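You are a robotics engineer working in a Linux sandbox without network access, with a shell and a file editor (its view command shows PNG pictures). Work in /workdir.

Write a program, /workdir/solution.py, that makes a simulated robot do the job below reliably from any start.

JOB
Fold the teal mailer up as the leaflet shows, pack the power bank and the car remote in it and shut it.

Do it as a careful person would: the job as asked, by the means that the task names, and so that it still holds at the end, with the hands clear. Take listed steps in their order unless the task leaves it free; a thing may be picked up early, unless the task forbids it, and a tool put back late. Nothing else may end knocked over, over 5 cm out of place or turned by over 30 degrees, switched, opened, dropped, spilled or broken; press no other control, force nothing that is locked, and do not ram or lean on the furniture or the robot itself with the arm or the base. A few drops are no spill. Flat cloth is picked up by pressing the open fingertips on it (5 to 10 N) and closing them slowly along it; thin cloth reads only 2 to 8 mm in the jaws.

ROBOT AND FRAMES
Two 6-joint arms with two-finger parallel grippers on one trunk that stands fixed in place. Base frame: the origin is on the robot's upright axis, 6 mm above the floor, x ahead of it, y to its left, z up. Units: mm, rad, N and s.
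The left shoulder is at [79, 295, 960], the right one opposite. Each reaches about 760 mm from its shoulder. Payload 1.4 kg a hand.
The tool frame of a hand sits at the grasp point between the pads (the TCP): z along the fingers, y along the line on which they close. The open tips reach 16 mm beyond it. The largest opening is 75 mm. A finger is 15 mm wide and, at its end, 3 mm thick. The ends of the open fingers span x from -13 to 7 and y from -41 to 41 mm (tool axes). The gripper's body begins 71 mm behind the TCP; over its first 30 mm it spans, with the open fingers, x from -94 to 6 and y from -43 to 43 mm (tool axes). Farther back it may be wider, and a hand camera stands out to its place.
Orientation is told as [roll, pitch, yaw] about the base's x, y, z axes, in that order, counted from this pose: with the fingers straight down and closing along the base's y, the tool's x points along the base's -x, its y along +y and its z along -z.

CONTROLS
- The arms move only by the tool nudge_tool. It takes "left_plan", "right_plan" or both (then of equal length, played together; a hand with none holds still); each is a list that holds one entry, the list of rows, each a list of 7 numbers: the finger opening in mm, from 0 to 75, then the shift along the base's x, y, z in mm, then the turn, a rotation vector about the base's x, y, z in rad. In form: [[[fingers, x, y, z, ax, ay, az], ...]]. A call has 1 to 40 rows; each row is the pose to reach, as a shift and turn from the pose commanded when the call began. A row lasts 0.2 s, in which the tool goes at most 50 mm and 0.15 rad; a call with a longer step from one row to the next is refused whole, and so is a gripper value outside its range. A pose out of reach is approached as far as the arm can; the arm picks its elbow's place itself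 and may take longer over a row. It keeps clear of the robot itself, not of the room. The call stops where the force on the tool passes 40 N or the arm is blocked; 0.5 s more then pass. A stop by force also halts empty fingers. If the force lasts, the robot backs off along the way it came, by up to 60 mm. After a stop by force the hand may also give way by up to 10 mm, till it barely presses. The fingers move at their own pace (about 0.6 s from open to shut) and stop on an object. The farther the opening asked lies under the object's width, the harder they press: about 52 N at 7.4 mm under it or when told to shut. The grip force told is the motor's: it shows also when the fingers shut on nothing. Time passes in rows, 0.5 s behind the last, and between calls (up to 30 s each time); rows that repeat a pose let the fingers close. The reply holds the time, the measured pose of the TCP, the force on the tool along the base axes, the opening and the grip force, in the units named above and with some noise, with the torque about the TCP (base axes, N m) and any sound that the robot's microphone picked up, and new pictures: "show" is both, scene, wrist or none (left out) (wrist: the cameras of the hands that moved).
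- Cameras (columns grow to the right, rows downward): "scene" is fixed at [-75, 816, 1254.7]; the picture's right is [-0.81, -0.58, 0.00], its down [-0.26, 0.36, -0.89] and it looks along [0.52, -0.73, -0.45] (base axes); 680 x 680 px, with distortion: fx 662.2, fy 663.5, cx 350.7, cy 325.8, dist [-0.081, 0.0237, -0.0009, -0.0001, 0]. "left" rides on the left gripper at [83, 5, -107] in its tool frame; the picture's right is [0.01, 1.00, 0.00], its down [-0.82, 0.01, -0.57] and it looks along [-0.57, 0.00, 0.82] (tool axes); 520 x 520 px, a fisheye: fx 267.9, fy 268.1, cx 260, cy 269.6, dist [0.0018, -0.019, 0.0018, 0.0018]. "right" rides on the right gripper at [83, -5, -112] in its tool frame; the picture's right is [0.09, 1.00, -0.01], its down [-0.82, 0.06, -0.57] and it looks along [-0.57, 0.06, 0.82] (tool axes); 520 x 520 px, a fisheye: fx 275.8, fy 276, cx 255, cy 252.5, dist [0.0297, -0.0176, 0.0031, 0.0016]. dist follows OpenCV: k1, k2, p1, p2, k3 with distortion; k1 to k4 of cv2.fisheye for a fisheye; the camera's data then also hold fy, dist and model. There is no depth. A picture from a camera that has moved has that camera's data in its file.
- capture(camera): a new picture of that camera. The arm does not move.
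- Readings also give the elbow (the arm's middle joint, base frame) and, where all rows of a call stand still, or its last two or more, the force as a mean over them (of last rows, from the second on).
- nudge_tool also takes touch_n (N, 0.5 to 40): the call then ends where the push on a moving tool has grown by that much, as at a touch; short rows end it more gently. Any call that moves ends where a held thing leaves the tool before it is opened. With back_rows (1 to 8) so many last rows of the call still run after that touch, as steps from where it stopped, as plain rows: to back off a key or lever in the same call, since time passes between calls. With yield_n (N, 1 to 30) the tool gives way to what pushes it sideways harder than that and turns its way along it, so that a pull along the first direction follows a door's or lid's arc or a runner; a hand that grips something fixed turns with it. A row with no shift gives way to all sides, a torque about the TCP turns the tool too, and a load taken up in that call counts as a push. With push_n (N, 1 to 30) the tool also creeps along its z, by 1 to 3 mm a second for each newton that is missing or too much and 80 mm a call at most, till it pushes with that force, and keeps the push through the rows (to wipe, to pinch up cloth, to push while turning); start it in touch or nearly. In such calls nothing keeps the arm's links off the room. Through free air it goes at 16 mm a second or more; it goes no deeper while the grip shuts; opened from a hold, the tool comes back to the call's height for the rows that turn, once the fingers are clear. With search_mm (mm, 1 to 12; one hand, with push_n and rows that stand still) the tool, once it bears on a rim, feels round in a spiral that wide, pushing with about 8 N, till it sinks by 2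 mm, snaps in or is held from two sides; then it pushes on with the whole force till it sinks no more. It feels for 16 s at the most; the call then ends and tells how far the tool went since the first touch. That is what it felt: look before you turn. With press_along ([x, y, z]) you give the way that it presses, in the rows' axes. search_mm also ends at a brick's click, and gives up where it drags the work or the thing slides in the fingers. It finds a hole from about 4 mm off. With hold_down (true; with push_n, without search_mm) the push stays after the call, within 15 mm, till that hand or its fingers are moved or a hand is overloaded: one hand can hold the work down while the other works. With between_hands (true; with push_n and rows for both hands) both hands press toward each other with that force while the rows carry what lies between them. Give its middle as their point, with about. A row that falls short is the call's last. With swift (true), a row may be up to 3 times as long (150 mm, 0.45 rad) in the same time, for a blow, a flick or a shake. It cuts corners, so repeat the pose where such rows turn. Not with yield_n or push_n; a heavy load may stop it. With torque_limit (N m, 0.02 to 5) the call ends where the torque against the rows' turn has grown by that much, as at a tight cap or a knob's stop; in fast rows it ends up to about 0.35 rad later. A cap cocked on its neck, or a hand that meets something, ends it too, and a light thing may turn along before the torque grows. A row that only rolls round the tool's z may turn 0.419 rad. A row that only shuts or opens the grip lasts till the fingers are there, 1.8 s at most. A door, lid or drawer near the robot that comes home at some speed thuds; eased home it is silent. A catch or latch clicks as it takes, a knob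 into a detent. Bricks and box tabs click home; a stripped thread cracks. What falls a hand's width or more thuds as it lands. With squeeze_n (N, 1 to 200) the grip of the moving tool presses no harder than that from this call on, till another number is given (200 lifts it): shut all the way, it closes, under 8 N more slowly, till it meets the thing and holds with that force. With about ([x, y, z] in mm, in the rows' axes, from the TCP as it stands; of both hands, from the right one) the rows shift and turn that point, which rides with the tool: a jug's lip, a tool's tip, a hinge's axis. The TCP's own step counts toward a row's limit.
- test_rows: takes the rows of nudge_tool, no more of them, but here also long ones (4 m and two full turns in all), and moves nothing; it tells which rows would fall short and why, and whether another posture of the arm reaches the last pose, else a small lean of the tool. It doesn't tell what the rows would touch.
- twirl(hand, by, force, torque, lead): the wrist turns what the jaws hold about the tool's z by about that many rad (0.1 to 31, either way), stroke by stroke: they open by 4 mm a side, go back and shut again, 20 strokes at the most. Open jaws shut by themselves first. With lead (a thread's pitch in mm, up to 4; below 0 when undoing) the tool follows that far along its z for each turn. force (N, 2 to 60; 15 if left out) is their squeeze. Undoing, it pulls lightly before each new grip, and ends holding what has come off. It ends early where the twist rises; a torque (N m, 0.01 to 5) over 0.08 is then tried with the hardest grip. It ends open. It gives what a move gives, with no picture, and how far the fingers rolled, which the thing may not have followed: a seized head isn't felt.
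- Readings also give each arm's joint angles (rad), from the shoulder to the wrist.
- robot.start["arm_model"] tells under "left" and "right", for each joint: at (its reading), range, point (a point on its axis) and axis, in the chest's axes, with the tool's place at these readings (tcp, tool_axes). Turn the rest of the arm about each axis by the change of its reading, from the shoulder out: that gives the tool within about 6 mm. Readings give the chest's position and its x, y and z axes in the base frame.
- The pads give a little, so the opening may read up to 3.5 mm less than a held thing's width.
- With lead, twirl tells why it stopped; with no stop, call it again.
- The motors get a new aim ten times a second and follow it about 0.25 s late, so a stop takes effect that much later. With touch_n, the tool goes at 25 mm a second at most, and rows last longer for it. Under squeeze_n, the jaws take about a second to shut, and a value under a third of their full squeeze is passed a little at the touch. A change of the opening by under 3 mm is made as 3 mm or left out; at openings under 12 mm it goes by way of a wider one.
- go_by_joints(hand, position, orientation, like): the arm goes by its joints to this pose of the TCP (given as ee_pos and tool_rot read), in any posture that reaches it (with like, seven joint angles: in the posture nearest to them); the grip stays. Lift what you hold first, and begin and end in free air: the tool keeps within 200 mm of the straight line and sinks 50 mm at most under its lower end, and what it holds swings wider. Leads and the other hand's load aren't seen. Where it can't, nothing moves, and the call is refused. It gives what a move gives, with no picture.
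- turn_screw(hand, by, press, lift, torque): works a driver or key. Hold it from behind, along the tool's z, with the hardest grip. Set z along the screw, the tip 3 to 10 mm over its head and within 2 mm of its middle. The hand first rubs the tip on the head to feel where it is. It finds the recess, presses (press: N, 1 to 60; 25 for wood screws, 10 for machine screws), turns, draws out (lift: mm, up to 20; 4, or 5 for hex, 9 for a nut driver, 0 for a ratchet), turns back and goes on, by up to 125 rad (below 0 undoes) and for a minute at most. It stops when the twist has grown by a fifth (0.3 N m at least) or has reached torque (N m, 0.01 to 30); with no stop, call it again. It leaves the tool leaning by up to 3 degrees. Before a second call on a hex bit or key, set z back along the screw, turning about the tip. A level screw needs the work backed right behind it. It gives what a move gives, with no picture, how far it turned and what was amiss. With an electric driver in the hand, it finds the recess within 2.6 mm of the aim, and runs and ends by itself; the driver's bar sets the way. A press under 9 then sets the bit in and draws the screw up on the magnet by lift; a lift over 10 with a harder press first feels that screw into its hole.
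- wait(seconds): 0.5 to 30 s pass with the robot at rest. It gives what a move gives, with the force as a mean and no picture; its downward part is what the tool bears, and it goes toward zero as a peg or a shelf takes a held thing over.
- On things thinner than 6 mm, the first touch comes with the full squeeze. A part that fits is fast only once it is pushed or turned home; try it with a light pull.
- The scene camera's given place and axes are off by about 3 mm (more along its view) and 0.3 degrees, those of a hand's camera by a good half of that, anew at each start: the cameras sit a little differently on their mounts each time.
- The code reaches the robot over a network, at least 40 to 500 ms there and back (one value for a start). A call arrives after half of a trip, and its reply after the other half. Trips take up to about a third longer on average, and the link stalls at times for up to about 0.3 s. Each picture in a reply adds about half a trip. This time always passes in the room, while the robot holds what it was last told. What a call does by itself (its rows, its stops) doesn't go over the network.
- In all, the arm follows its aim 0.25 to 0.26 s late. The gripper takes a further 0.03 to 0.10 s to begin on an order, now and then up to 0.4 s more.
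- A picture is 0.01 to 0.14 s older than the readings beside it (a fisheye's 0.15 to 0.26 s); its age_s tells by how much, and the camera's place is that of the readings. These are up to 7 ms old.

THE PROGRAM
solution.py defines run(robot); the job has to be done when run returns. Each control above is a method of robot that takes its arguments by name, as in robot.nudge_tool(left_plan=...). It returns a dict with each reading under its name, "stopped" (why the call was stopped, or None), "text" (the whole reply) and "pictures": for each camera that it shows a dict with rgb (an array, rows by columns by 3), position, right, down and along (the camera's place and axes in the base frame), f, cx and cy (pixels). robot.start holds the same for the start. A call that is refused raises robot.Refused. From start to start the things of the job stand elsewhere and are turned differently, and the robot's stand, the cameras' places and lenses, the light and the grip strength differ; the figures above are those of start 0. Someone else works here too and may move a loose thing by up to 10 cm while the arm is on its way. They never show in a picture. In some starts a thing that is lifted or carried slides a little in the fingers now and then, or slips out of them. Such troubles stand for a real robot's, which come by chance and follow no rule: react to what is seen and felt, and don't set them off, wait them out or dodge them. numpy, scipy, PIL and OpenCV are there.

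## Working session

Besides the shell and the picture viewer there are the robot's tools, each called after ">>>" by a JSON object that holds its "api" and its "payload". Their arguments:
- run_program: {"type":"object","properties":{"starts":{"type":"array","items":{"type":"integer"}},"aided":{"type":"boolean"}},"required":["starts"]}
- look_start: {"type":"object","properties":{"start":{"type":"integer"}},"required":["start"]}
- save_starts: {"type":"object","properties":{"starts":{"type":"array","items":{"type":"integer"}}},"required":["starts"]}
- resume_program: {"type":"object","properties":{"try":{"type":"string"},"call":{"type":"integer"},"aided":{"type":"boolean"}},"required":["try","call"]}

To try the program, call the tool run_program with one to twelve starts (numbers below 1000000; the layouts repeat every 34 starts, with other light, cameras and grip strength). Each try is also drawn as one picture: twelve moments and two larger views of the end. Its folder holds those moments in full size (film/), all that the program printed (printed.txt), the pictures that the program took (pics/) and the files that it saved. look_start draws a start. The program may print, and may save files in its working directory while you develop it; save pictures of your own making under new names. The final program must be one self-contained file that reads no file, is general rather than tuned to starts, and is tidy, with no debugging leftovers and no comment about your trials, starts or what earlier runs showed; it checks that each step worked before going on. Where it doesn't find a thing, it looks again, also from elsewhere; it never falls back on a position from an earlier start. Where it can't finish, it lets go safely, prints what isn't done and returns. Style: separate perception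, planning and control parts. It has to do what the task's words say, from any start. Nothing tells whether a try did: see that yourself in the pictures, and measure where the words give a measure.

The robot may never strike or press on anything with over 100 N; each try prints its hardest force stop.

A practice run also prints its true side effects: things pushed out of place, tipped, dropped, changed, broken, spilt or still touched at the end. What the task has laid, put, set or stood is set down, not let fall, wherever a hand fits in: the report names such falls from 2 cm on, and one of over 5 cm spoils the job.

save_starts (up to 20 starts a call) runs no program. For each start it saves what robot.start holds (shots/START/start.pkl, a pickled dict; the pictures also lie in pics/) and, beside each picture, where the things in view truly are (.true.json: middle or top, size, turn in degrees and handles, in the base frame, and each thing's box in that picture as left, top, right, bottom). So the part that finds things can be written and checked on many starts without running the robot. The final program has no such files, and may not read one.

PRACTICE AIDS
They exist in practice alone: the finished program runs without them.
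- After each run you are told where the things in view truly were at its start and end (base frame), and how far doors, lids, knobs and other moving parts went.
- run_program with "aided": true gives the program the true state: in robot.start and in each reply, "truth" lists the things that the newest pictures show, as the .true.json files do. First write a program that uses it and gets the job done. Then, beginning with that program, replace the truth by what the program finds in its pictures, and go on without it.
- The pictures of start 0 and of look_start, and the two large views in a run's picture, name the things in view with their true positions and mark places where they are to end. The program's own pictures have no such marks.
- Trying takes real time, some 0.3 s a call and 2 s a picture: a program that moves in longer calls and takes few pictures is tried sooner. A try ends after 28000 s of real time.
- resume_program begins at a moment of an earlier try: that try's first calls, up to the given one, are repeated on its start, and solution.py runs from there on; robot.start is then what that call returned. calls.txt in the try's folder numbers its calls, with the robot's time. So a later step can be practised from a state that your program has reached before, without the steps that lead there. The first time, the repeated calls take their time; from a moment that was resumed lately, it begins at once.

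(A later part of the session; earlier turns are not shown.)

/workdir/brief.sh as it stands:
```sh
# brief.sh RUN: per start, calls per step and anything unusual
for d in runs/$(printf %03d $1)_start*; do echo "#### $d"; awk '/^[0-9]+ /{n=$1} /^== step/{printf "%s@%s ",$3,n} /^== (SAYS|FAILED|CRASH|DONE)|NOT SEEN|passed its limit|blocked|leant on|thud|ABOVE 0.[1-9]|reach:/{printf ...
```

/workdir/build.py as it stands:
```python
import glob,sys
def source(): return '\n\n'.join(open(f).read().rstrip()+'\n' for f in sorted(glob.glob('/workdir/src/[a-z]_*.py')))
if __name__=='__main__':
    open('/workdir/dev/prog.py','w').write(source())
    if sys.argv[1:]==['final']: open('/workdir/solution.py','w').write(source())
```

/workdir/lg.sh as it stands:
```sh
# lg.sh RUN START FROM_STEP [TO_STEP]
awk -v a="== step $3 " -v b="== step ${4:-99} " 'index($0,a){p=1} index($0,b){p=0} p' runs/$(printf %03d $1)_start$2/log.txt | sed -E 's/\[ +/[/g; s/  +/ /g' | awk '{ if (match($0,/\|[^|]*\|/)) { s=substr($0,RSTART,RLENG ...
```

>>> {"api": "run_program", "payload": {"starts": [253814,162192,564585], "aided": true}}

```text
start 253814: the program ran to its end; ended at 292 s after 154 calls; force stops 0; side effects: none; picture: runs/107_start253814/film.png
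truly, at the start (base frame, mm): teal mailer middle [397.0, -94.0, 741.0], turned -35.0 degrees; power bank middle [497.0, -446.0, 747.0], turned -175.0 degrees; teal mailer inside top [399.0, -91.0, 742.0], turned -35.0 degrees; car remote middle [377.0, 178.0, 747.0], turned -160.0 degrees; teal mailer right front ear middle [440.0, -221.0, 741.0], turned to -0.0 degrees (shut 90.0, open 0.0); teal mailer front wall middle [350.0, -161.0, 741.0], turned to 0.0 degrees (shut 90.0, open 0.0); teal mailer right outer wall middle [493.0, -161.0, 741.0], turned to -0.0 degrees (shut 90.0, open 0.0); teal mailer right wall top middle [520.0, -179.0, 741.0], turned to 0.0 degrees (shut 90.0, open 0.0); teal mailer right inner wall middle [546.0, -197.0, 741.0], turned to 0.0 degrees (shut 90.0, open 0.0); teal mailer left front ear middle [262.0, -98.0, 741.0], turned to -0.0 degrees (shut 90.0, open 0.0); teal mailer right back ear middle [531.0, -90.0, 741.0], turned to 0.0 degrees (shut 90.0, open 0.0); teal mailer left outer wall middle [300.0, -27.0, 741.0], turned to -0.0 degrees (shut 90.0, open 0.0); teal mailer back wall middle [443.0, -27.0, 741.0], turned to -0.0 degrees (shut 90.0, open 0.0); teal mailer left wall top middle [274.0, -8.0, 741.0], turned to 0.0 degrees (shut 90.0, open 0.0); teal mailer left inner wall middle [247.0, 10.0, 741.0], turned to 0.0 degrees (shut 90.0, open 0.0); teal mailer left back ear middle [354.0, 33.0, 741.0], turned to 0.0 degrees (shut 90.0, open 0.0)
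truly, at the end (base frame, mm): teal mailer middle [377.0, -21.0, 741.0], turned -4.0 degrees; power bank middle [497.0, -446.0, 747.0], turned -175.0 degrees; teal mailer inside top [377.0, -17.0, 742.0], turned -4.0 degrees; car remote middle [486.0, 339.0, 747.0], turned -175.0 degrees; teal mailer tuck flap middle [381.0, 35.0, 925.0], turned to 13.1 degrees (shut 90.0, open 0.0); teal mailer lid middle [381.0, 35.0, 849.0], turned to -3.8 degrees (shut 90.0, open 0.0); teal mailer front wall middle [374.0, -71.0, 769.0], turned to 95.3 degrees (shut 90.0, open 0.0); teal mailer left lid wing middle [284.0, 44.0, 850.0], turned to -4.8 degrees (shut 90.0, open 0.0); teal mailer right lid wing middle [479.0, 30.0, 850.0], turned to -4.8 degrees (shut 90.0, open 0.0); teal mailer left front ear middle [270.0, -78.0, 769.0], turned to -39.3 degrees (shut 90.0, open 0.0); teal mailer right front ear middle [475.0, -93.0, 769.0], turned to -39.3 degrees (shut 90.0, open 0.0); teal mailer back wall middle [381.0, 31.0, 770.0], turned to 89.7 degrees (shut 90.0, open 0.0); teal mailer left back ear middle [276.0, 48.0, 768.0], turned to -24.4 degrees (shut 90.0, open 0.0); teal mailer right back ear middle [487.0, 33.0, 768.0], turned to -24.4 degrees (shut 90.0, open 0.0); teal mailer left outer wall middle [260.0, -13.0, 741.0], turned to 0.0 degrees (shut 90.0, open 0.0); teal mailer right outer wall middle [494.0, -30.0, 741.0], turned to 0.0 degrees (shut 90.0, open 0.0)
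truly, parts that move: teal mailer right front ear turns from 90 (shut) to 0 (open) degrees: -0 at the start, -76.6 to -0 on the way, -39.3 at the end; teal mailer front wall turns from 90 (shut) to 0 (open) degrees: 0 at the start, 0 to 160.7 on the way, 95.3 at the end; teal mailer right outer wall turns from 90 (shut) to 0 (open) degrees: -0 at the start, -0 to 0.1 on the way, 0 at the end; teal mailer right wall top turns from 90 (shut) to 0 (open) degrees: 0 at the start, 0 to 0 on the way, -0 at the end; teal mailer right inner wall turns from 90 (shut) to 0 (open) degrees: 0 at the start, 0 to 0 on the way, -0 at the end; teal mailer left front ear turns from 90 (shut) to 0 (open) degrees: -0 at the start, -76.6 to -0 on the way, -39.3 at the end; teal mailer right back ear turns from 90 (shut) to 0 (open) degrees: 0 at the start, -50 to 0.1 on the way, -24.4 at the end; teal mailer left outer wall turns from 90 (shut) to 0 (open) degrees: -0 at the start, -0 to 0.1 on the way, 0 at the end

start 162192: the program ran to its end; ended at 256 s after 134 calls; force stops 0; side effects: none; picture: runs/107_start162192/film.png
truly, at the start (base frame, mm): teal mailer middle [392.0, 65.0, 743.0], turned -2.0 degrees; power bank middle [265.0, -281.0, 750.0], turned 162.0 degrees; teal mailer inside top [392.0, 69.0, 745.0], turned -2.0 degrees; car remote middle [344.0, 495.0, 749.0], turned -21.0 degrees; teal mailer left front ear middle [281.0, -12.0, 743.0], turned to -0.0 degrees (shut 90.0, open 0.0); teal mailer left lid wing middle [299.0, 230.0, 743.0], turned to 0.0 degrees (shut 90.0, open 0.0); teal mailer tuck flap middle [400.0, 302.0, 743.0], turned to -0.0 degrees (shut 90.0, open 0.0); teal mailer lid middle [397.0, 226.0, 743.0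], turned to -0.0 degrees (shut 90.0, open 0.0); teal mailer left outer wall middle [274.0, 68.0, 743.0], turned to -0.0 degrees (shut 90.0, open 0.0); teal mailer left wall top middle [242.0, 70.0, 743.0], turned to -0.0 degrees (shut 90.0, open 0.0); teal mailer front wall middle [389.0, -17.0, 743.0], turned to 0.0 degrees (shut 90.0, open 0.0); teal mailer left inner wall middle [210.0, 71.0, 743.0], turned to -0.0 degrees (shut 90.0, open 0.0); teal mailer left back ear middle [287.0, 148.0, 743.0], turned to 0.0 degrees (shut 90.0, open 0.0); teal mailer back wall middle [395.0, 146.0, 743.0], turned to -0.0 degrees (shut 90.0, open 0.0); teal mailer right lid wing middle [495.0, 223.0, 743.0], turned to 0.0 degrees (shut 90.0, open 0.0); teal mailer right front ear middle [497.0, -19.0, 743.0], turned to -0.0 degrees (shut 90.0, open 0.0)
truly, at the end (base frame, mm): teal mailer middle [469.0, -41.0, 743.0], turned -5.0 degrees; power bank middle [265.0, -281.0, 750.0], turned 162.0 degrees; teal mailer inside top [470.0, -37.0, 745.0], turned -5.0 degrees; car remote middle [344.0, 495.0, 749.0], turned -21.0 degrees; teal mailer tuck flap middle [474.0, 11.0, 928.0], turned to 12.3 degrees (shut 90.0, open 0.0); teal mailer lid middle [474.0, 14.0, 852.0], turned to -0.3 degrees (shut 90.0, open 0.0); teal mailer front wall middle [465.0, -90.0, 772.0], turned to 96.0 degrees (shut 90.0, open 0.0); teal mailer left lid wing middle [376.0, 23.0, 852.0], turned to -1.1 degrees (shut 90.0, open 0.0); teal mailer right lid wing middle [572.0, 7.0, 852.0], turned to -1.1 degrees (shut 90.0, open 0.0); teal mailer left front ear middle [362.0, -96.0, 772.0], turned to -38.5 degrees (shut 90.0, open 0.0); teal mailer right front ear middle [567.0, -113.0, 772.0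], turned to -38.5 degrees (shut 90.0, open 0.0); teal mailer back wall middle [474.0, 12.0, 772.0], turned to 88.7 degrees (shut 90.0, open 0.0); teal mailer left back ear middle [368.0, 29.0, 771.0], turned to -19.9 degrees (shut 90.0, open 0.0); teal mailer left outer wall middle [352.0, -31.0, 743.0], turned to 0.0 degrees (shut 90.0, open 0.0); teal mailer right back ear middle [581.0, 11.0, 771.0], turned to -19.9 degrees (shut 90.0, open 0.0); teal mailer right outer wall middle [587.0, -50.0, 743.0], turned to 0.0 degrees (shut 90.0, open 0.0)
truly, parts that move: teal mailer left front ear turns from 90 (shut) to 0 (open) degrees: -0 at the start, -71.9 to 0.1 on the way, -38.5 at the end; teal mailer left lid wing turns from 90 (shut) to 0 (open) degrees: 0 at the start, -11.2 to 0.1 on the way, -1.1 at the end; teal mailer tuck flap turns from 90 (shut) to 0 (open) degrees: -0 at the start, -0 to 40.9 on the way, 12.3 at the end; teal mailer lid turns from 90 (shut) to 0 (open) degrees: -0 at the start, -14.5 to 7.7 on the way, -0.3 at the end; teal mailer left outer wall turns from 90 (shut) to 0 (open) degrees: -0 at the start, -0 to 0.1 on the way, 0 at the end; teal mailer left wall top turns from 90 (shut) to 0 (open) degrees: -0 at the start, -0 to -0 on the way, 0 at the end; teal mailer front wall turns from 90 (shut) to 0 (open) degrees: 0 at the start, 0 to 160 on the way, 96 at the end; teal mailer left inner wall turns from 90 (shut) to 0 (open) degrees: -0 at the start, -0 to -0 on the way, -0 at the end

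start 564585: the program ran to its end; ended at 283 s after 149 calls; force stops 0; side effects: none; picture: runs/107_start564585/film.png
truly, at the start (base frame, mm): teal mailer middle [307.0, 205.0, 735.0], turned 155.0 degrees; power bank middle [358.0, 375.0, 742.0], turned -124.0 degrees; teal mailer inside top [305.0, 202.0, 737.0], turned 155.0 degrees; car remote middle [547.0, -147.0, 742.0], turned -63.0 degrees; teal mailer right front ear middle [243.0, 323.0, 735.0], turned to -0.0 degrees (shut 90.0, open 0.0); teal mailer right inner wall middle [142.0, 282.0, 735.0], turned to 0.0 degrees (shut 90.0, open 0.0); teal mailer right wall top middle [171.0, 268.0, 735.0], turned to 0.0 degrees (shut 90.0, open 0.0); teal mailer right outer wall middle [200.0, 255.0, 735.0], turned to -0.0 degrees (shut 90.0, open 0.0); teal mailer front wall middle [341.0, 279.0, 735.0], turned to 0.0 degrees (shut 90.0, open 0.0); teal mailer right back ear middle [175.0, 178.0, 735.0], turned to 0.0 degrees (shut 90.0, open 0.0)
truly, at the end (base frame, mm): teal mailer middle [415.0, 28.0, 735.0], turned -178.0 degrees; power bank middle [448.0, 399.0, 742.0], turned -165.0 degrees; teal mailer inside top [415.0, 24.0, 737.0], turned -178.0 degrees; car remote middle [490.0, -340.0, 742.0], turned -6.0 degrees; teal mailer tuck flap middle [417.0, -24.0, 920.0], turned to 11.9 degrees (shut 90.0, open 0.0); teal mailer lid middle [417.0, -27.0, 844.0], turned to -0.3 degrees (shut 90.0, open 0.0); teal mailer front wall middle [413.0, 78.0, 764.0], turned to 95.3 degrees (shut 90.0, open 0.0); teal mailer right lid wing middle [319.0, -31.0, 845.0], turned to -1.1 degrees (shut 90.0, open 0.0); teal mailer right front ear middle [309.0, 88.0, 764.0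], turned to -37.3 degrees (shut 90.0, open 0.0); teal mailer left lid wing middle [515.0, -24.0, 845.0], turned to -1.1 degrees (shut 90.0, open 0.0); teal mailer left front ear middle [516.0, 96.0, 764.0], turned to -37.3 degrees (shut 90.0, open 0.0); teal mailer back wall middle [417.0, -25.0, 765.0], turned to 88.7 degrees (shut 90.0, open 0.0); teal mailer right back ear middle [311.0, -37.0, 763.0], turned to -20.0 degrees (shut 90.0, open 0.0); teal mailer right outer wall middle [297.0, 24.0, 735.0], turned to 0.0 degrees (shut 90.0, open 0.0); teal mailer left back ear middle [524.0, -29.0, 763.0], turned to -20.0 degrees (shut 90.0, open 0.0); teal mailer left outer wall middle [532.0, 32.0, 735.0], turned to 0.0 degrees (shut 90.0, open 0.0)
truly, parts that move: teal mailer right front ear turns from 90 (shut) to 0 (open) degrees: -0 at the start, -70 to -0 on the way, -37.3 at the end; teal mailer right inner wall turns from 90 (shut) to 0 (open) degrees: 0 at the start, 0 to 0 on the way, -0 at the end; teal mailer right wall top turns from 90 (shut) to 0 (open) degrees: 0 at the start, 0 to 0 on the way, -0 at the end; teal mailer right outer wall turns from 90 (shut) to 0 (open) degrees: -0 at the start, -0 to 0.1 on the way, 0 at the end; teal mailer front wall turns from 90 (shut) to 0 (open) degrees: 0 at the start, 0 to 159.4 on the way, 95.3 at the end; teal mailer right back ear turns from 90 (shut) to 0 (open) degrees: 0 at the start, -41.9 to 0.1 on the way, -20 at the end; teal mailer left front ear turns from 90 (shut) to 0 (open) degrees: -0 at the start, -70 to -0 on the way, -37.3 at the end; teal mailer back wall turns from 90 (shut) to 0 (open) degrees: -0 at the start, -0 to 151.6 on the way, 88.7 at the end
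```

```bash
cd /workdir && bash brief.sh 107; for s in 253814 162192 564585; do bash lg.sh 107 $s 3 | grep "fold_front+1[345]\|fold_back+1[0-7]\|release_front+4\|cpu" | cut -c1-125; echo; done
```

```text
#### runs/107_start162192
0@ 1@70 2@79 3@92 
  [132] == DONE
#### runs/107_start253814
0@ 1@74 2@96 3@103 
  [152] == DONE
#### runs/107_start564585
0@ 1@38 2@73 3@98 
  [147] == DONE
127 fold_front+13 r e[-2 -6 -1] F[-2 -7 5] o0/39 rfe=-2 front=136 lfe=-2
128 fold_front+15 r e[-3 -6 4] F[0 -13 19] o0/39 rfe=-77 front=161 lfe=-77
144 fold_back+10 l e[-1 2 4] F[-2 2 2] o0/35 back=129 tuck=18 lid=8
145 fold_back+13 l e[1 -10 11] F[-2 1 5] o0/35 rbe=-6 back=139 lbe=-6 tuck=17 lid=2
147 fold_back+14 l e[-1 -11 10] F[1 7 22] o0/35 rfe=-66 lfe=-66 rbe=-50 back=154 lbe=-50 lw=-18 tuck=11 lid=-17 rw=-18
148 fold_back+16 l e[0 0 -3] F[0 -1 0] o0/36 rfe=-68 lfe=-68 rbe=-24 back=91 lbe=-24 lw=-5 lid=-4
151 release_front+4 r e[-1 -1 -1] F[-2 0 0] o0/40 |377 -21 y-4|rfe=-39 front=95 lfe=-39 rw=-5
cpu 19 {'rfe': -39, 'front': 95, 'ro': 0, 'rt': 0, 'ri': 0, 'lfe': -39, 'rbe': -24, 'lo': 0, 'back': 90, 'lt': 0, 'li': 0, 'l

107 fold_front+13 r e[-1 -8 -2] F[-2 -6 3] o0/37 front=135
108 fold_front+15 r e[-2 -8 5] F[1 -11 14] o0/36 lfe=-67 front=158 rfe=-67
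124 fold_back+10 l e[0 0 2] F[-5 3 2] o0/38 tuck=18 lid=8 back=131
125 fold_back+13 l e[2 -11 12] F[-1 1 7] o0/37 tuck=15 lid=3 lbe=-5 back=139 rbe=-5
127 fold_back+14 l e[0 -10 11] F[1 7 22] o0/38 |469 -52 y-2|lfe=-68 lw=-11 tuck=10 lid=-14 front=160 lbe=-42 back=152 rw=-11 
128 fold_back+16 l e[-2 -1 0] F[4 0 -2] o0/38 lw=-1 lid=-0 lbe=-20 back=90 rbe=-20
131 release_front+4 r e[0 -1 -2] F[-1 -1 -2] o0/37 |469 -41 y-5|lfe=-38 front=96 rw=-1 rfe=-38
cpu 19 {'lfe': -38, 'lw': -1, 'tuck': 12, 'lid': 0, 'lo': 0, 'lt': 0, 'front': 96, 'li': 0, 'lbe': -20, 'back': 89, 'rw': -1,

122 fold_front+13 l e[0 -8 -3] F[3 -6 4] o0/42 |414 41 y180|front=135
123 fold_front+15 l e[1 -7 4] F[-1 -12 15] o0/42 |414 40 y180|rfe=-69 front=159 lfe=-69
139 fold_back+10 r e[2 -1 2] F[2 1 2] o0/40 back=130 tuck=17 lid=8
140 fold_back+13 r e[-1 -8 9] F[1 1 5] o0/40 rbe=-4 back=138 lbe=-4 lid=2
142 fold_back+14 r e[1 -9 9] F[-2 8 21] o0/40 rfe=-66 rbe=-42 lfe=-66 back=152 lbe=-42 tuck=10 rw=-11 lw=-11 lid=-14
143 fold_back+16 r e[0 0 -2] F[1 0 -1] o0/40 rbe=-20 back=90 lbe=-20 rw=-1 lid=-0
146 release_front+4 l e[0 0 -1] F[0 -1 -1] o0/42 |415 28 y-178|rfe=-37 front=95 lfe=-37 lw=-1
cpu 15 {'rfe': -37, 'ri': 0, 'rt': 0, 'ro': 0, 'front': 95, 'rbe': -20, 'lfe': -37, 'back': 89, 'lo': 0, 'lt': 0, 'lbe': -20,
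```

```bash
cd /workdir && python3 build.py final && cp solution.py dev/v4.py && awk 'length>130' solution.py | wc -l && diff dev/v3.py solution.py | grep -c '^[<>]' && python3 -c "import ast;ast.parse(open('solution.py').read())"; echo $((811108%34)); ls -d runs/*_start811108 2>/dev/null
```

```text
0
20
4
```

>>> {"api": "run_program", "payload": {"starts": [715105,298949,196067,653335,736637,770570,591765,36716,982259,345888,65595,811108]}}

```text
start 715105: the program ran to its end; ended at 900 s after 433 calls; force stops 0; side effects: none; picture: runs/108_start715105/film.png
truly, at the start (base frame, mm): teal mailer middle [460.0, 21.0, 743.0], turned -62.0 degrees; power bank middle [403.0, -304.0, 751.0], turned -73.0 degrees; teal mailer inside top [463.0, 23.0, 745.0], turned -62.0 degrees; car remote middle [359.0, 314.0, 750.0], turned 103.0 degrees; teal mailer right front ear middle [440.0, -112.0, 743.0], turned to -0.0 degrees (shut 90.0, open 0.0); teal mailer front wall middle [388.0, -17.0, 743.0], turned to 0.0 degrees (shut 90.0, open 0.0); teal mailer left front ear middle [338.0, 78.0, 743.0], turned to -0.0 degrees (shut 90.0, open 0.0); teal mailer left inner wall middle [374.0, 181.0, 743.0], turned to 0.0 degrees (shut 90.0, open 0.0); teal mailer left wall top middle [389.0, 153.0, 743.0], turned to 0.0 degrees (shut 90.0, open 0.0); teal mailer left outer wall middle [404.0, 124.0, 743.0], turned to -0.0 degrees (shut 90.0, open 0.0); teal mailer right outer wall middle [515.0, -83.0, 743.0], turned to -0.0 degrees (shut 90.0, open 0.0); teal mailer left back ear middle [480.0, 154.0, 743.0], turned to 0.0 degrees (shut 90.0, open 0.0); teal mailer right wall top middle [530.0, -112.0, 743.0], turned to 0.0 degrees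 (shut 90.0, open 0.0); teal mailer right inner wall middle [545.0, -140.0, 743.0], turned to 0.0 degrees (shut 90.0, open 0.0); teal mailer back wall middle [532.0, 59.0, 743.0], turned to -0.0 degrees (shut 90.0, open 0.0); teal mailer left lid wing middle [557.0, 183.0, 743.0], turned to 0.0 degrees (shut 90.0, open 0.0)
truly, at the end (base frame, mm): teal mailer middle [420.0, 8.0, 743.0], turned -95.0 degrees; teal mailer left wall top middle [427.0, 93.0, 802.0], turned to 81.3 degrees (shut 90.0, open 0.0); teal mailer left outer wall middle [427.0, 97.0, 773.0], turned to 89.6 degrees (shut 90.0, open 0.0); teal mailer right wall top middle [414.0, -77.0, 802.0], turned to 80.9 degrees (shut 90.0, open 0.0); teal mailer left inner wall middle [427.0, 90.0, 774.0], turned to 97.9 degrees (shut 90.0, open 0.0); teal mailer right outer wall middle [413.0, -80.0, 773.0], turned to 89.6 degrees (shut 90.0, open 0.0); teal mailer right inner wall middle [414.0, -73.0, 774.0], turned to 98.3 degrees (shut 90.0, open 0.0); teal mailer front wall middle [368.0, 13.0, 772.0], turned to 89.1 degrees (shut 90.0, open 0.0); teal mailer lid middle [421.0, 8.0, 799.0], turned to 91.3 degrees (shut 90.0, open 0.0)
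truly, parts that move: teal mailer right front ear turns from 90 (shut) to 0 (open) degrees: -0 at the start, -74 to 165 on the way, 89.5 at the end; teal mailer front wall turns from 90 (shut) to 0 (open) degrees: 0 at the start, 0 to 160 on the way, 89.1 at the end; teal mailer left front ear turns from 90 (shut) to 0 (open) degrees: -0 at the start, -74 to 165.5 on the way, 89.5 at the end; teal mailer left inner wall turns from 90 (shut) to 0 (open) degrees: 0 at the start, 0 to 110.9 on the way, 97.9 at the end; teal mailer left wall top turns from 90 (shut) to 0 (open) degrees: 0 at the start, 0 to 98.3 on the way, 81.3 at the end; teal mailer left outer wall turns from 90 (shut) to 0 (open) degrees: -0 at the start, -0 to 90.7 on the way, 89.6 at the end; teal mailer right outer wall turns from 90 (shut) to 0 (open) degrees: -0 at the start, -0 to 90.7 on the way, 89.6 at the end; teal mailer left back ear turns from 90 (shut) to 0 (open) degrees: 0 at the start, -47.3 to 162.8 on the way, 89.5 at the end
The mailer is folded, packed and shut.

start 298949: the program ran to its end; ended at 883 s after 476 calls; force stops 0; side effects: none; picture: runs/108_start298949/film.png
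truly, at the start (base frame, mm): teal mailer middle [461.0, -30.0, 748.0], turned -82.0 degrees; power bank middle [620.0, 270.0, 755.0], turned -110.0 degrees; teal mailer inside top [465.0, -29.0, 749.0], turned -82.0 degrees; car remote middle [635.0, -188.0, 755.0], turned 14.0 degrees; teal mailer right front ear middle [396.0, -147.0, 748.0], turned to -0.0 degrees (shut 90.0, open 0.0); teal mailer front wall middle [381.0, -41.0, 748.0], turned to 0.0 degrees (shut 90.0, open 0.0); teal mailer right outer wall middle [477.0, -146.0, 748.0], turned to -0.0 degrees (shut 90.0, open 0.0); teal mailer right wall top middle [481.0, -178.0, 748.0], turned to 0.0 degrees (shut 90.0, open 0.0); teal mailer right inner wall middle [486.0, -210.0, 748.0], turned to 0.0 degrees (shut 90.0, open 0.0); teal mailer left front ear middle [367.0, 66.0, 748.0], turned to -0.0 degrees (shut 90.0, open 0.0); teal mailer right back ear middle [555.0, -126.0, 748.0], turned to 0.0 degrees (shut 90.0, open 0.0); teal mailer left outer wall middle [445.0, 87.0, 748.0], turned to -0.0 degrees (shut 90.0, open 0.0); teal mailer back wall middle [542.0, -19.0, 748.0], turned to -0.0 degrees (shut 90.0, open 0.0); teal mailer left wall top middle [441.0, 119.0, 748.0], turned to 0.0 degrees (shut 90.0, open 0.0); teal mailer left inner wall middle [437.0, 150.0, 748.0], turned to 0.0 degrees (shut 90.0, open 0.0); teal mailer left back ear middle [526.0, 88.0, 748.0], turned to 0.0 degrees (shut 90.0, open 0.0)
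truly, at the end (base frame, mm): teal mailer middle [433.0, 22.0, 748.0], turned -88.0 degrees; teal mailer left wall top middle [430.0, 107.0, 807.0], turned to 81.8 degrees (shut 90.0, open 0.0); teal mailer left outer wall middle [429.0, 111.0, 777.0], turned to 89.6 degrees (shut 90.0, open 0.0); teal mailer left inner wall middle [430.0, 104.0, 778.0], turned to 97.4 degrees (shut 90.0, open 0.0); teal mailer right wall top middle [436.0, -63.0, 807.0], turned to 79.1 degrees (shut 90.0, open 0.0); teal mailer right outer wall middle [436.0, -66.0, 777.0], turned to 89.6 degrees (shut 90.0, open 0.0); teal mailer right inner wall middle [436.0, -59.0, 779.0], turned to 100.1 degrees (shut 90.0, open 0.0); teal mailer front wall middle [380.0, 20.0, 777.0], turned to 89.1 degrees (shut 90.0, open 0.0); teal mailer lid middle [433.0, 22.0, 804.0], turned to 91.3 degrees (shut 90.0, open 0.0)
truly, parts that move: teal mailer right front ear turns from 90 (shut) to 0 (open) degrees: -0 at the start, -69.1 to 160.7 on the way, 89.5 at the end; teal mailer front wall turns from 90 (shut) to 0 (open) degrees: 0 at the start, 0 to 159 on the way, 89.1 at the end; teal mailer right outer wall turns from 90 (shut) to 0 (open) degrees: -0 at the start, -0 to 90.6 on the way, 89.6 at the end; teal mailer right wall top turns from 90 (shut) to 0 (open) degrees: 0 at the start, 0 to 98.3 on the way, 79.1 at the end; teal mailer right inner wall turns from 90 (shut) to 0 (open) degrees: 0 at the start, 0 to 111.6 on the way, 100.1 at the end; teal mailer left front ear turns from 90 (shut) to 0 (open) degrees: -0 at the start, -69.1 to 160 on the way, 89.5 at the end; teal mailer right back ear turns from 90 (shut) to 0 (open) degrees: 0 at the start, -39.6 to 165.8 on the way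, 89.5 at the end; teal mailer left outer wall turns from 90 (shut) to 0 (open) degrees: -0 at the start, -0 to 90.5 on the way, 89.6 at the end
The mailer is folded, packed and shut.

start 196067: the program ran to its end; ended at 980 s after 423 calls; force stops 0; side effects: none; picture: runs/108_start196067/film.png
truly, at the start (base frame, mm): teal mailer middle [483.0, 145.0, 732.0], turned 169.0 degrees; power bank middle [454.0, 348.0, 739.0], turned 74.0 degrees; teal mailer inside top [482.0, 141.0, 734.0], turned 169.0 degrees; car remote middle [379.0, -298.0, 739.0], turned -83.0 degrees; teal mailer right lid wing middle [356.0, 4.0, 732.0], turned to 0.0 degrees (shut 90.0, open 0.0); teal mailer right inner wall middle [304.0, 178.0, 732.0], turned to -0.0 degrees (shut 90.0, open 0.0); teal mailer right wall top middle [335.0, 172.0, 732.0], turned to -0.0 degrees (shut 90.0, open 0.0); teal mailer right front ear middle [391.0, 243.0, 732.0], turned to -0.0 degrees (shut 90.0, open 0.0); teal mailer right outer wall middle [367.0, 166.0, 732.0], turned to -0.0 degrees (shut 90.0, open 0.0); teal mailer right back ear middle [362.0, 86.0, 732.0], turned to 0.0 degrees (shut 90.0, open 0.0); teal mailer tuck flap middle [439.0, -89.0, 732.0], turned to -0.0 degrees (shut 90.0, open 0.0); teal mailer lid middle [453.0, -14.0, 732.0], turned to -0.0 degrees (shut 90.0, open 0.0); teal mailer front wall middle [498.0, 224.0, 732.0], turned to 0.0 degrees (shut 90.0, open 0.0); teal mailer back wall middle [468.0, 64.0, 732.0], turned to -0.0 degrees (shut 90.0, open 0.0); teal mailer left lid wing middle [549.0, -33.0, 732.0], turned to 0.0 degrees (shut 90.0, open 0.0); teal mailer left front ear middle [603.0, 203.0, 732.0], turned to -0.0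 degrees (shut 90.0, open 0.0)
truly, at the end (base frame, mm): teal mailer middle [416.0, 0.0, 732.0], turned -87.0 degrees; teal mailer left wall top middle [412.0, 85.0, 791.0], turned to 80.2 degrees (shut 90.0, open 0.0); teal mailer right wall top middle [420.0, -85.0, 791.0], turned to 81.7 degrees (shut 90.0, open 0.0); teal mailer left outer wall middle [412.0, 88.0, 761.0], turned to 89.6 degrees (shut 90.0, open 0.0); teal mailer right outer wall middle [420.0, -89.0, 761.0], turned to 89.6 degrees (shut 90.0, open 0.0); teal mailer left inner wall middle [412.0, 81.0, 763.0], turned to 99.0 degrees (shut 90.0, open 0.0); teal mailer right inner wall middle [420.0, -82.0, 763.0], turned to 97.5 degrees (shut 90.0, open 0.0); teal mailer front wall middle [363.0, -3.0, 761.0], turned to 89.1 degrees (shut 90.0, open 0.0); teal mailer tuck flap middle [366.0, -3.0, 760.0], turned to 88.3 degrees (shut 90.0, open 0.0); teal mailer lid middle [416.0, 0.0, 788.0], turned to 91.2 degrees (shut 90.0, open 0.0)
truly, parts that move: teal mailer right lid wing turns from 90 (shut) to 0 (open) degrees: 0 at the start, -15 to 172 on the way, 94.1 at the end; teal mailer right inner wall turns from 90 (shut) to 0 (open) degrees: -0 at the start, -0 to 112.3 on the way, 97.5 at the end; teal mailer right wall top turns from 90 (shut) to 0 (open) degrees: -0 at the start, -0 to 98.3 on the way, 81.7 at the end; teal mailer right front ear turns from 90 (shut) to 0 (open) degrees: -0 at the start, -72.8 to 165.7 on the way, 89.5 at the end; teal mailer right outer wall turns from 90 (shut) to 0 (open) degrees: -0 at the start, -0 to 90.6 on the way, 89.6 at the end; teal mailer right back ear turns from 90 (shut) to 0 (open) degrees: 0 at the start, -46.7 to 160.5 on the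 way, 89.5 at the end; teal mailer tuck flap turns from 90 (shut) to 0 (open) degrees: -0 at the start, -0 to 140.2 on the way, 88.3 at the end; teal mailer lid turns from 90 (shut) to 0 (open) degrees: -0 at the start, -15.2 to 91.3 on the way, 91.2 at the end
The mailer is folded, packed and shut.

start 653335: the program ran to its end; ended at 862 s after 409 calls; force stops 0; side effects: none; picture: runs/108_start653335/film.png
truly, at the start (base frame, mm): teal mailer middle [489.0, -101.0, 733.0], turned -60.0 degrees; power bank middle [421.0, 354.0, 740.0], turned 137.0 degrees; teal mailer inside top [492.0, -99.0, 735.0], turned -60.0 degrees; car remote middle [502.0, -339.0, 740.0], turned 106.0 degrees; teal mailer left inner wall middle [397.0, 56.0, 733.0], turned to 0.0 degrees (shut 90.0, open 0.0); teal mailer left wall top middle [413.0, 28.0, 733.0], turned to 0.0 degrees (shut 90.0, open 0.0); teal mailer left outer wall middle [429.0, 0.0, 733.0], turned to -0.0 degrees (shut 90.0, open 0.0); teal mailer left front ear middle [365.0, -49.0, 733.0], turned to -0.0 degrees (shut 90.0, open 0.0); teal mailer left back ear middle [503.0, 33.0, 733.0], turned to 0.0 degrees (shut 90.0, open 0.0); teal mailer left lid wing middle [579.0, 66.0, 733.0], turned to 0.0 degrees (shut 90.0, open 0.0); teal mailer front wall middle [419.0, -142.0, 733.0], turned to 0.0 degrees (shut 90.0, open 0.0); teal mailer back wall middle [559.0, -60.0, 733.0], turned to -0.0 degrees (shut 90.0, open 0.0); teal mailer lid middle [628.0, -19.0, 733.0], turned to -0.0 degrees (shut 90.0, open 0.0); teal mailer right front ear middle [474.0, -235.0, 733.0], turned to -0.0 degrees (shut 90.0, open 0.0); teal mailer right outer wall middle [548.0, -202.0,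 733.0], turned to -0.0 degrees (shut 90.0, open 0.0); teal mailer tuck flap middle [694.0, 19.0, 733.0], turned to -0.0 degrees (shut 90.0, open 0.0)
truly, at the end (base frame, mm): teal mailer middle [484.0, 21.0, 733.0], turned -89.0 degrees; teal mailer left wall top middle [482.0, 106.0, 792.0], turned to 81.1 degrees (shut 90.0, open 0.0); teal mailer left outer wall middle [482.0, 109.0, 763.0], turned to 89.6 degrees (shut 90.0, open 0.0); teal mailer left inner wall middle [482.0, 102.0, 764.0], turned to 98.1 degrees (shut 90.0, open 0.0); teal mailer right wall top middle [486.0, -64.0, 792.0], turned to 80.2 degrees (shut 90.0, open 0.0); teal mailer right outer wall middle [486.0, -68.0, 763.0], turned to 89.6 degrees (shut 90.0, open 0.0); teal mailer right inner wall middle [486.0, -61.0, 764.0], turned to 99.0 degrees (shut 90.0, open 0.0); teal mailer front wall middle [431.0, 20.0, 762.0], turned to 89.1 degrees (shut 90.0, open 0.0); teal mailer lid middle [485.0, 21.0, 789.0], turned to 91.3 degrees (shut 90.0, open 0.0)
truly, parts that move: teal mailer left inner wall turns from 90 (shut) to 0 (open) degrees: 0 at the start, 0 to 108 on the way, 98.1 at the end; teal mailer left wall top turns from 90 (shut) to 0 (open) degrees: 0 at the start, 0 to 98.2 on the way, 81.1 at the end; teal mailer left outer wall turns from 90 (shut) to 0 (open) degrees: -0 at the start, -0 to 90.5 on the way, 89.6 at the end; teal mailer left front ear turns from 90 (shut) to 0 (open) degrees: -0 at the start, -71 to 160.6 on the way, 89.5 at the end; teal mailer left back ear turns from 90 (shut) to 0 (open) degrees: 0 at the start, -39.8 to 161.9 on the way, 89.5 at the end; teal mailer left lid wing turns from 90 (shut) to 0 (open) degrees: 0 at the start, -8.8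 to 161.9 on the way, 95.1 at the end; teal mailer front wall turns from 90 (shut) to 0 (open) degrees: 0 at the start, 0 to 159.6 on the way, 89.1 at the end; teal mailer back wall turns from 90 (shut) to 0 (open) degrees: -0 at the start, -0 to 151.1 on the way, 91.3 at the end
The mailer is folded, packed and shut.

start 736637: the program ran to its end; ended at 970 s after 464 calls; force stops 0; side effects: none; picture: runs/108_start736637/film.png
truly, at the start (base frame, mm): teal mailer middle [452.0, -17.0, 734.0], turned -91.0 degrees; power bank middle [521.0, 287.0, 740.0], turned -98.0 degrees; teal mailer inside top [456.0, -17.0, 735.0], turned -91.0 degrees; car remote middle [495.0, -349.0, 741.0], turned -1.0 degrees; teal mailer left front ear middle [373.0, 91.0, 734.0], turned to -0.0 degrees (shut 90.0, open 0.0); teal mailer left wall top middle [454.0, 133.0, 734.0], turned to 0.0 degrees (shut 90.0, open 0.0); teal mailer left outer wall middle [453.0, 100.0, 734.0], turned to -0.0 degrees (shut 90.0, open 0.0); teal mailer right front ear middle [371.0, -124.0, 734.0], turned to -0.0 degrees (shut 90.0, open 0.0); teal mailer left inner wall middle [454.0, 164.0, 734.0], turned to 0.0 degrees (shut 90.0, open 0.0); teal mailer front wall middle [371.0, -17.0, 734.0], turned to 0.0 degrees (shut 90.0, open 0.0); teal mailer right wall top middle [451.0, -167.0, 734.0], turned to 0.0 degrees (shut 90.0, open 0.0); teal mailer right outer wall middle [451.0, -135.0, 734.0], turned to -0.0 degrees (shut 90.0, open 0.0); teal mailer right inner wall middle [450.0, -199.0, 734.0], turned to 0.0 degrees (shut 90.0, open 0.0); teal mailer left back ear middle [533.0, 90.0, 734.0], turned to 0.0 degrees (shut 90.0, open 0.0); teal mailer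 back wall middle [534.0, -18.0, 734.0], turned to -0.0 degrees (shut 90.0, open 0.0); teal mailer right back ear middle [531.0, -126.0, 734.0], turned to 0.0 degrees (shut 90.0, open 0.0)
truly, at the end (base frame, mm): teal mailer middle [426.0, -6.0, 734.0], turned -93.0 degrees; teal mailer right wall top middle [421.0, -91.0, 792.0], turned to 80.9 degrees (shut 90.0, open 0.0); teal mailer left wall top middle [430.0, 79.0, 792.0], turned to 82.0 degrees (shut 90.0, open 0.0); teal mailer right outer wall middle [421.0, -95.0, 763.0], turned to 89.6 degrees (shut 90.0, open 0.0); teal mailer right inner wall middle [422.0, -87.0, 764.0], turned to 98.3 degrees (shut 90.0, open 0.0); teal mailer left outer wall middle [430.0, 82.0, 763.0], turned to 89.6 degrees (shut 90.0, open 0.0); teal mailer left inner wall middle [430.0, 75.0, 764.0], turned to 97.2 degrees (shut 90.0, open 0.0); teal mailer lid middle [426.0, -6.0, 789.0], turned to 91.3 degrees (shut 90.0, open 0.0); teal mailer front wall middle [373.0, -3.0, 762.0], turned to 89.1 degrees (shut 90.0, open 0.0)
truly, parts that move: teal mailer left front ear turns from 90 (shut) to 0 (open) degrees: -0 at the start, -73.4 to 167.5 on the way, 89.5 at the end; teal mailer left wall top turns from 90 (shut) to 0 (open) degrees: 0 at the start, 0 to 98.3 on the way, 82 at the end; teal mailer left outer wall turns from 90 (shut) to 0 (open) degrees: -0 at the start, -0 to 90.7 on the way, 89.6 at the end; teal mailer right front ear turns from 90 (shut) to 0 (open) degrees: -0 at the start, -73.4 to 165.2 on the way, 89.5 at the end; teal mailer left inner wall turns from 90 (shut) to 0 (open) degrees: 0 at the start, 0 to 111.9 on the way, 97.2 at the end; teal mailer front wall turns from 90 (shut) to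 0 (open) degrees: 0 at the start, 0 to 159.8 on the way, 89.1 at the end; teal mailer right wall top turns from 90 (shut) to 0 (open) degrees: 0 at the start, 0 to 98.4 on the way, 80.9 at the end; teal mailer right outer wall turns from 90 (shut) to 0 (open) degrees: -0 at the start, -0 to 90.6 on the way, 89.6 at the end
The mailer is folded, packed and shut.

start 770570: the program ran to its end; ended at 852 s after 432 calls; force stops 0; side effects: none; picture: runs/108_start770570/film.png
truly, at the start (base frame, mm): teal mailer middle [516.0, 54.0, 746.0], turned 47.0 degrees; power bank middle [457.0, 319.0, 752.0], turned 37.0 degrees; teal mailer inside top [513.0, 57.0, 748.0], turned 47.0 degrees; car remote middle [655.0, -404.0, 753.0], turned 133.0 degrees; teal mailer left lid wing middle [331.0, 94.0, 746.0], turned to 0.0 degrees (shut 90.0, open 0.0); teal mailer left back ear middle [384.0, 30.0, 746.0], turned to 0.0 degrees (shut 90.0, open 0.0); teal mailer tuck flap middle [343.0, 217.0, 746.0], turned to -0.0 degrees (shut 90.0, open 0.0); teal mailer lid middle [398.0, 165.0, 746.0], turned to -0.0 degrees (shut 90.0, open 0.0); teal mailer back wall middle [457.0, 110.0, 746.0], turned to -0.0 degrees (shut 90.0, open 0.0); teal mailer left wall top middle [414.0, -55.0, 746.0], turned to 0.0 degrees (shut 90.0, open 0.0); teal mailer left inner wall middle [392.0, -78.0, 746.0], turned to 0.0 degrees (shut 90.0, open 0.0); teal mailer left outer wall middle [436.0, -31.0, 746.0], turned to -0.0 degrees (shut 90.0, open 0.0); teal mailer right lid wing middle [465.0, 237.0, 746.0], turned to 0.0 degrees (shut 90.0, open 0.0); teal mailer right back ear middle [531.0, 188.0, 746.0], turned to 0.0 degrees (shut 90.0, open 0.0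); teal mailer left front ear middle [501.0, -79.0, 746.0], turned to -0.0 degrees (shut 90.0, open 0.0); teal mailer front wall middle [575.0, -1.0, 746.0], turned to 0.0 degrees (shut 90.0, open 0.0)
truly, at the end (base frame, mm): teal mailer middle [482.0, 7.0, 746.0], turned -85.0 degrees; teal mailer left wall top middle [475.0, 92.0, 805.0], turned to 79.6 degrees (shut 90.0, open 0.0); teal mailer left outer wall middle [475.0, 95.0, 776.0], turned to 89.6 degrees (shut 90.0, open 0.0); teal mailer left inner wall middle [476.0, 88.0, 777.0], turned to 99.6 degrees (shut 90.0, open 0.0); teal mailer right wall top middle [489.0, -78.0, 805.0], turned to 80.2 degrees (shut 90.0, open 0.0); teal mailer right outer wall middle [490.0, -81.0, 776.0], turned to 89.6 degrees (shut 90.0, open 0.0); teal mailer right inner wall middle [489.0, -74.0, 777.0], turned to 99.0 degrees (shut 90.0, open 0.0); teal mailer front wall middle [430.0, 3.0, 775.0], turned to 89.1 degrees (shut 90.0, open 0.0); teal mailer tuck flap middle [433.0, 3.0, 774.0], turned to 88.3 degrees (shut 90.0, open 0.0); teal mailer lid middle [483.0, 7.0, 802.0], turned to 91.3 degrees (shut 90.0, open 0.0)
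truly, parts that move: teal mailer left lid wing turns from 90 (shut) to 0 (open) degrees: 0 at the start, -9.7 to 152.9 on the way, 89.4 at the end; teal mailer left back ear turns from 90 (shut) to 0 (open) degrees: 0 at the start, -40.6 to 163.8 on the way, 89.5 at the end; teal mailer tuck flap turns from 90 (shut) to 0 (open) degrees: -0 at the start, -0 to 137.4 on the way, 88.3 at the end; teal mailer lid turns from 90 (shut) to 0 (open) degrees: -0 at the start, -14.4 to 91.3 on the way, 91.3 at the end; teal mailer back wall turns from 90 (shut) to 0 (open) degrees: -0 at the start, -0 to 151.3 on the way, 91.3 at the end; teal mailer left wall top turns from 90 (shut) to 0 (open) degrees: 0 at the start, 0 to 99.3 on the way, 79.6 at the end; teal mailer left inner wall turns from 90 (shut) to 0 (open) degrees: 0 at the start, 0 to 112.1 on the way, 99.6 at the end; teal mailer left outer wall turns from 90 (shut) to 0 (open) degrees: -0 at the start, -0 to 90.6 on the way, 89.6 at the end
The mailer is folded, packed and shut.

start 591765: the program ran to its end; ended at 783 s after 414 calls; force stops 0; side effects: none; picture: runs/108_start591765/film.png
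truly, at the start (base frame, mm): teal mailer middle [476.0, 67.0, 749.0], turned 152.0 degrees; power bank middle [437.0, 335.0, 755.0], turned -125.0 degrees; teal mailer inside top [474.0, 63.0, 750.0], turned 152.0 degrees; car remote middle [357.0, -288.0, 756.0], turned 155.0 degrees; teal mailer right wall top middle [344.0, 138.0, 749.0], turned to 0.0 degrees (shut 90.0, open 0.0); teal mailer right inner wall middle [316.0, 153.0, 749.0], turned to 0.0 degrees (shut 90.0, open 0.0); teal mailer tuck flap middle [363.0, -142.0, 749.0], turned to -0.0 degrees (shut 90.0, open 0.0); teal mailer right outer wall middle [373.0, 123.0, 749.0], turned to -0.0 degrees (shut 90.0, open 0.0); teal mailer right front ear middle [419.0, 188.0, 749.0], turned to -0.0 degrees (shut 90.0, open 0.0); teal mailer right lid wing middle [313.0, -29.0, 749.0], turned to 0.0 degrees (shut 90.0, open 0.0); teal mailer lid middle [399.0, -75.0, 749.0], turned to -0.0 degrees (shut 90.0, open 0.0); teal mailer right back ear middle [343.0, 47.0, 749.0], turned to 0.0 degrees (shut 90.0, open 0.0); teal mailer back wall middle [437.0, -5.0, 749.0], turned to -0.0 degrees (shut 90.0, open 0.0); teal mailer front wall middle [515.0, 138.0, 749.0], turned to 0.0 degrees (shut 90.0, open 0.0); teal mailer left lid wing middle [486.0, -122.0, 749.0], turned to 0.0 degrees (shut 90.0, open 0.0); teal mailer left back ear middle [533.0, -55.0, 749.0], turned to 0.0 degrees (shut 90.0, open 0.0)
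truly, at the end (base frame, mm): teal mailer middle [419.0, 7.0, 749.0], turned -89.0 degrees; teal mailer left wall top middle [418.0, 92.0, 807.0], turned to 80.7 degrees (shut 90.0, open 0.0); teal mailer right wall top middle [421.0, -79.0, 807.0], turned to 80.7 degrees (shut 90.0, open 0.0); teal mailer left outer wall middle [418.0, 95.0, 778.0], turned to 89.6 degrees (shut 90.0, open 0.0); teal mailer right outer wall middle [421.0, -82.0, 778.0], turned to 89.6 degrees (shut 90.0, open 0.0); teal mailer left inner wall middle [418.0, 88.0, 779.0], turned to 98.5 degrees (shut 90.0, open 0.0); teal mailer right inner wall middle [421.0, -75.0, 779.0], turned to 98.5 degrees (shut 90.0, open 0.0); teal mailer front wall middle [366.0, 6.0, 777.0], turned to 89.1 degrees (shut 90.0, open 0.0); teal mailer lid middle [420.0, 7.0, 804.0], turned to 91.3 degrees (shut 90.0, open 0.0)
truly, parts that move: teal mailer right wall top turns from 90 (shut) to 0 (open) degrees: 0 at the start, 0 to 98.2 on the way, 80.7 at the end; teal mailer right inner wall turns from 90 (shut) to 0 (open) degrees: 0 at the start, 0 to 106.9 on the way, 98.5 at the end; teal mailer tuck flap turns from 90 (shut) to 0 (open) degrees: -0 at the start, -0 to 138.5 on the way, 88.3 at the end; teal mailer right outer wall turns from 90 (shut) to 0 (open) degrees: -0 at the start, -0 to 90.6 on the way, 89.6 at the end; teal mailer right front ear turns from 90 (shut) to 0 (open) degrees: -0 at the start, -72.7 to 165.3 on the way, 89.5 at the end; teal mailer right lid wing turns from 90 (shut) to 0 (open) degrees: 0 at the start, -13.9 to 172 on the way, 92.6 at the end; teal mailer lid turns from 90 (shut) to 0 (open) degrees: -0 at the start, -15.3 to 91.3 on the way, 91.3 at the end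; teal mailer right back ear turns from 90 (shut) to 0 (open) degrees: 0 at the start, -45.6 to 158.6 on the way, 89.5 at the end
The mailer is folded, packed and shut.

start 36716: the program ran to its end; ended at 848 s after 411 calls; force stops 0; side effects: none; picture: runs/108_start36716/film.png
truly, at the start (base frame, mm): teal mailer middle [313.0, 40.0, 737.0], turned -96.0 degrees; power bank middle [409.0, -264.0, 743.0], turned -106.0 degrees; teal mailer inside top [317.0, 40.0, 738.0], turned -96.0 degrees; car remote middle [449.0, 328.0, 743.0], turned -91.0 degrees; teal mailer right outer wall middle [300.0, -77.0, 737.0], turned to -0.0 degrees (shut 90.0, open 0.0); teal mailer right wall top middle [297.0, -109.0, 737.0], turned to 0.0 degrees (shut 90.0, open 0.0); teal mailer right inner wall middle [293.0, -140.0, 737.0], turned to 0.0 degrees (shut 90.0, open 0.0); teal mailer right back ear middle [381.0, -75.0, 737.0], turned to 0.0 degrees (shut 90.0, open 0.0); teal mailer right front ear middle [222.0, -58.0, 737.0], turned to -0.0 degrees (shut 90.0, open 0.0); teal mailer right lid wing middle [463.0, -74.0, 737.0], turned to 0.0 degrees (shut 90.0, open 0.0); teal mailer back wall middle [394.0, 32.0, 737.0], turned to -0.0 degrees (shut 90.0, open 0.0); teal mailer front wall middle [232.0, 49.0, 737.0], turned to 0.0 degrees (shut 90.0, open 0.0); teal mailer lid middle [473.0, 23.0, 737.0], turned to -0.0 degrees (shut 90.0, open 0.0); teal mailer left back ear middle [404.0, 139.0, 737.0], turned to 0.0 degrees (shut 90.0, open 0.0); teal mailer left outer wall middle [325.0, 157.0, 737.0], turned to -0.0 degrees (shut 90.0, open 0.0); teal mailer tuck flap middle [549.0, 15.0, 737.0], turned to -0.0 degrees (shut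 90.0, open 0.0)
truly, at the end (base frame, mm): teal mailer middle [423.0, -8.0, 737.0], turned -98.0 degrees; teal mailer right wall top middle [411.0, -92.0, 796.0], turned to 79.6 degrees (shut 90.0, open 0.0); teal mailer right outer wall middle [410.0, -95.0, 766.0], turned to 89.6 degrees (shut 90.0, open 0.0); teal mailer left wall top middle [436.0, 77.0, 796.0], turned to 80.3 degrees (shut 90.0, open 0.0); teal mailer right inner wall middle [411.0, -88.0, 768.0], turned to 99.6 degrees (shut 90.0, open 0.0); teal mailer left outer wall middle [436.0, 80.0, 766.0], turned to 89.6 degrees (shut 90.0, open 0.0); teal mailer left inner wall middle [435.0, 73.0, 768.0], turned to 98.9 degrees (shut 90.0, open 0.0); teal mailer front wall middle [371.0, 0.0, 766.0], turned to 89.1 degrees (shut 90.0, open 0.0); teal mailer lid middle [424.0, -8.0, 793.0], turned to 91.3 degrees (shut 90.0, open 0.0)
truly, parts that move: teal mailer right outer wall turns from 90 (shut) to 0 (open) degrees: -0 at the start, -0 to 90.6 on the way, 89.6 at the end; teal mailer right wall top turns from 90 (shut) to 0 (open) degrees: 0 at the start, 0 to 98.5 on the way, 79.6 at the end; teal mailer right inner wall turns from 90 (shut) to 0 (open) degrees: 0 at the start, 0 to 111.5 on the way, 99.6 at the end; teal mailer right back ear turns from 90 (shut) to 0 (open) degrees: 0 at the start, -45.4 to 162.7 on the way, 89.5 at the end; teal mailer right front ear turns from 90 (shut) to 0 (open) degrees: -0 at the start, -73.8 to 165.8 on the way, 89.5 at the end; teal mailer right lid wing turns from 90 (shut) to 0 (open) degrees: 0 at the start, -14.1 to 172 on the way, 90.5 at the end; teal mailer back wall turns from 90 (shut) to 0 (open) degrees: -0 at the start, -0 to 152.6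 on the way, 91.3 at the end; teal mailer front wall turns from 90 (shut) to 0 (open) degrees: 0 at the start, 0 to 160 on the way, 89.1 at the end
The mailer is folded, packed and shut.

start 982259: the program ran to its end; ended at 789 s after 410 calls; force stops 0; side effects: none; picture: runs/108_start982259/film.png
truly, at the start (base frame, mm): teal mailer middle [483.0, 67.0, 740.0], turned -147.0 degrees; power bank middle [441.0, 305.0, 746.0], turned 73.0 degrees; teal mailer inside top [485.0, 64.0, 741.0], turned -147.0 degrees; car remote middle [449.0, -358.0, 747.0], turned -71.0 degrees; teal mailer right inner wall middle [330.0, -32.0, 740.0], turned to 0.0 degrees (shut 90.0, open 0.0); teal mailer right wall top middle [357.0, -14.0, 740.0], turned to 0.0 degrees (shut 90.0, open 0.0); teal mailer right outer wall middle [384.0, 3.0, 740.0], turned to -0.0 degrees (shut 90.0, open 0.0); teal mailer right back ear middle [436.0, -59.0, 740.0], turned to 0.0 degrees (shut 90.0, open 0.0); teal mailer right lid wing middle [488.0, -122.0, 740.0], turned to 0.0 degrees (shut 90.0, open 0.0); teal mailer right front ear middle [349.0, 76.0, 740.0], turned to -0.0 degrees (shut 90.0, open 0.0); teal mailer back wall middle [527.0, -1.0, 740.0], turned to -0.0 degrees (shut 90.0, open 0.0); teal mailer lid middle [570.0, -68.0, 740.0], turned to -0.0 degrees (shut 90.0, open 0.0); teal mailer front wall middle [439.0, 135.0, 740.0], turned to 0.0 degrees (shut 90.0, open 0.0); teal mailer tuck flap middle [612.0, -132.0, 740.0], turned to -0.0 degrees (shut 90.0, open 0.0); teal mailer left back ear middle [617.0, 58.0, 740.0], turned to 0.0 degrees (shut 90.0, open 0.0); teal mailer left lid wing middle [653.0, -15.0, 740.0], turned to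 0.0 degrees (shut 90.0, open 0.0)
truly, at the end (base frame, mm): teal mailer middle [430.0, -2.0, 740.0], turned -91.0 degrees; teal mailer right wall top middle [428.0, -87.0, 799.0], turned to 80.8 degrees (shut 90.0, open 0.0); teal mailer right outer wall middle [428.0, -91.0, 769.0], turned to 89.6 degrees (shut 90.0, open 0.0); teal mailer right inner wall middle [428.0, -84.0, 771.0], turned to 98.4 degrees (shut 90.0, open 0.0); teal mailer left wall top middle [432.0, 83.0, 799.0], turned to 80.3 degrees (shut 90.0, open 0.0); teal mailer left outer wall middle [432.0, 86.0, 769.0], turned to 89.6 degrees (shut 90.0, open 0.0); teal mailer left inner wall middle [432.0, 79.0, 771.0], turned to 98.9 degrees (shut 90.0, open 0.0); teal mailer front wall middle [377.0, -1.0, 769.0], turned to 89.1 degrees (shut 90.0, open 0.0); teal mailer lid middle [431.0, -2.0, 796.0], turned to 91.3 degrees (shut 90.0, open 0.0)
truly, parts that move: teal mailer right inner wall turns from 90 (shut) to 0 (open) degrees: 0 at the start, 0 to 106.8 on the way, 98.4 at the end; teal mailer right wall top turns from 90 (shut) to 0 (open) degrees: 0 at the start, 0 to 98.2 on the way, 80.8 at the end; teal mailer right outer wall turns from 90 (shut) to 0 (open) degrees: -0 at the start, -0 to 90.6 on the way, 89.6 at the end; teal mailer right back ear turns from 90 (shut) to 0 (open) degrees: 0 at the start, -43.9 to 160.9 on the way, 89.5 at the end; teal mailer right lid wing turns from 90 (shut) to 0 (open) degrees: 0 at the start, -12.6 to 172 on the way, 91.9 at the end; teal mailer right front ear turns from 90 (shut) to 0 (open) degrees: -0 at the start, -72.6 to 165 on the way, 89.5 at the end; teal mailer back wall turns from 90 (shut) to 0 (open) degrees: -0 at the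 start, -0 to 152.2 on the way, 91.3 at the end; teal mailer lid turns from 90 (shut) to 0 (open) degrees: -0 at the start, -14.4 to 91.3 on the way, 91.3 at the end
The mailer is folded, packed and shut.

start 345888: the program ran to its end; ended at 925 s after 432 calls; force stops 0; side effects: none; picture: runs/108_start345888/film.png
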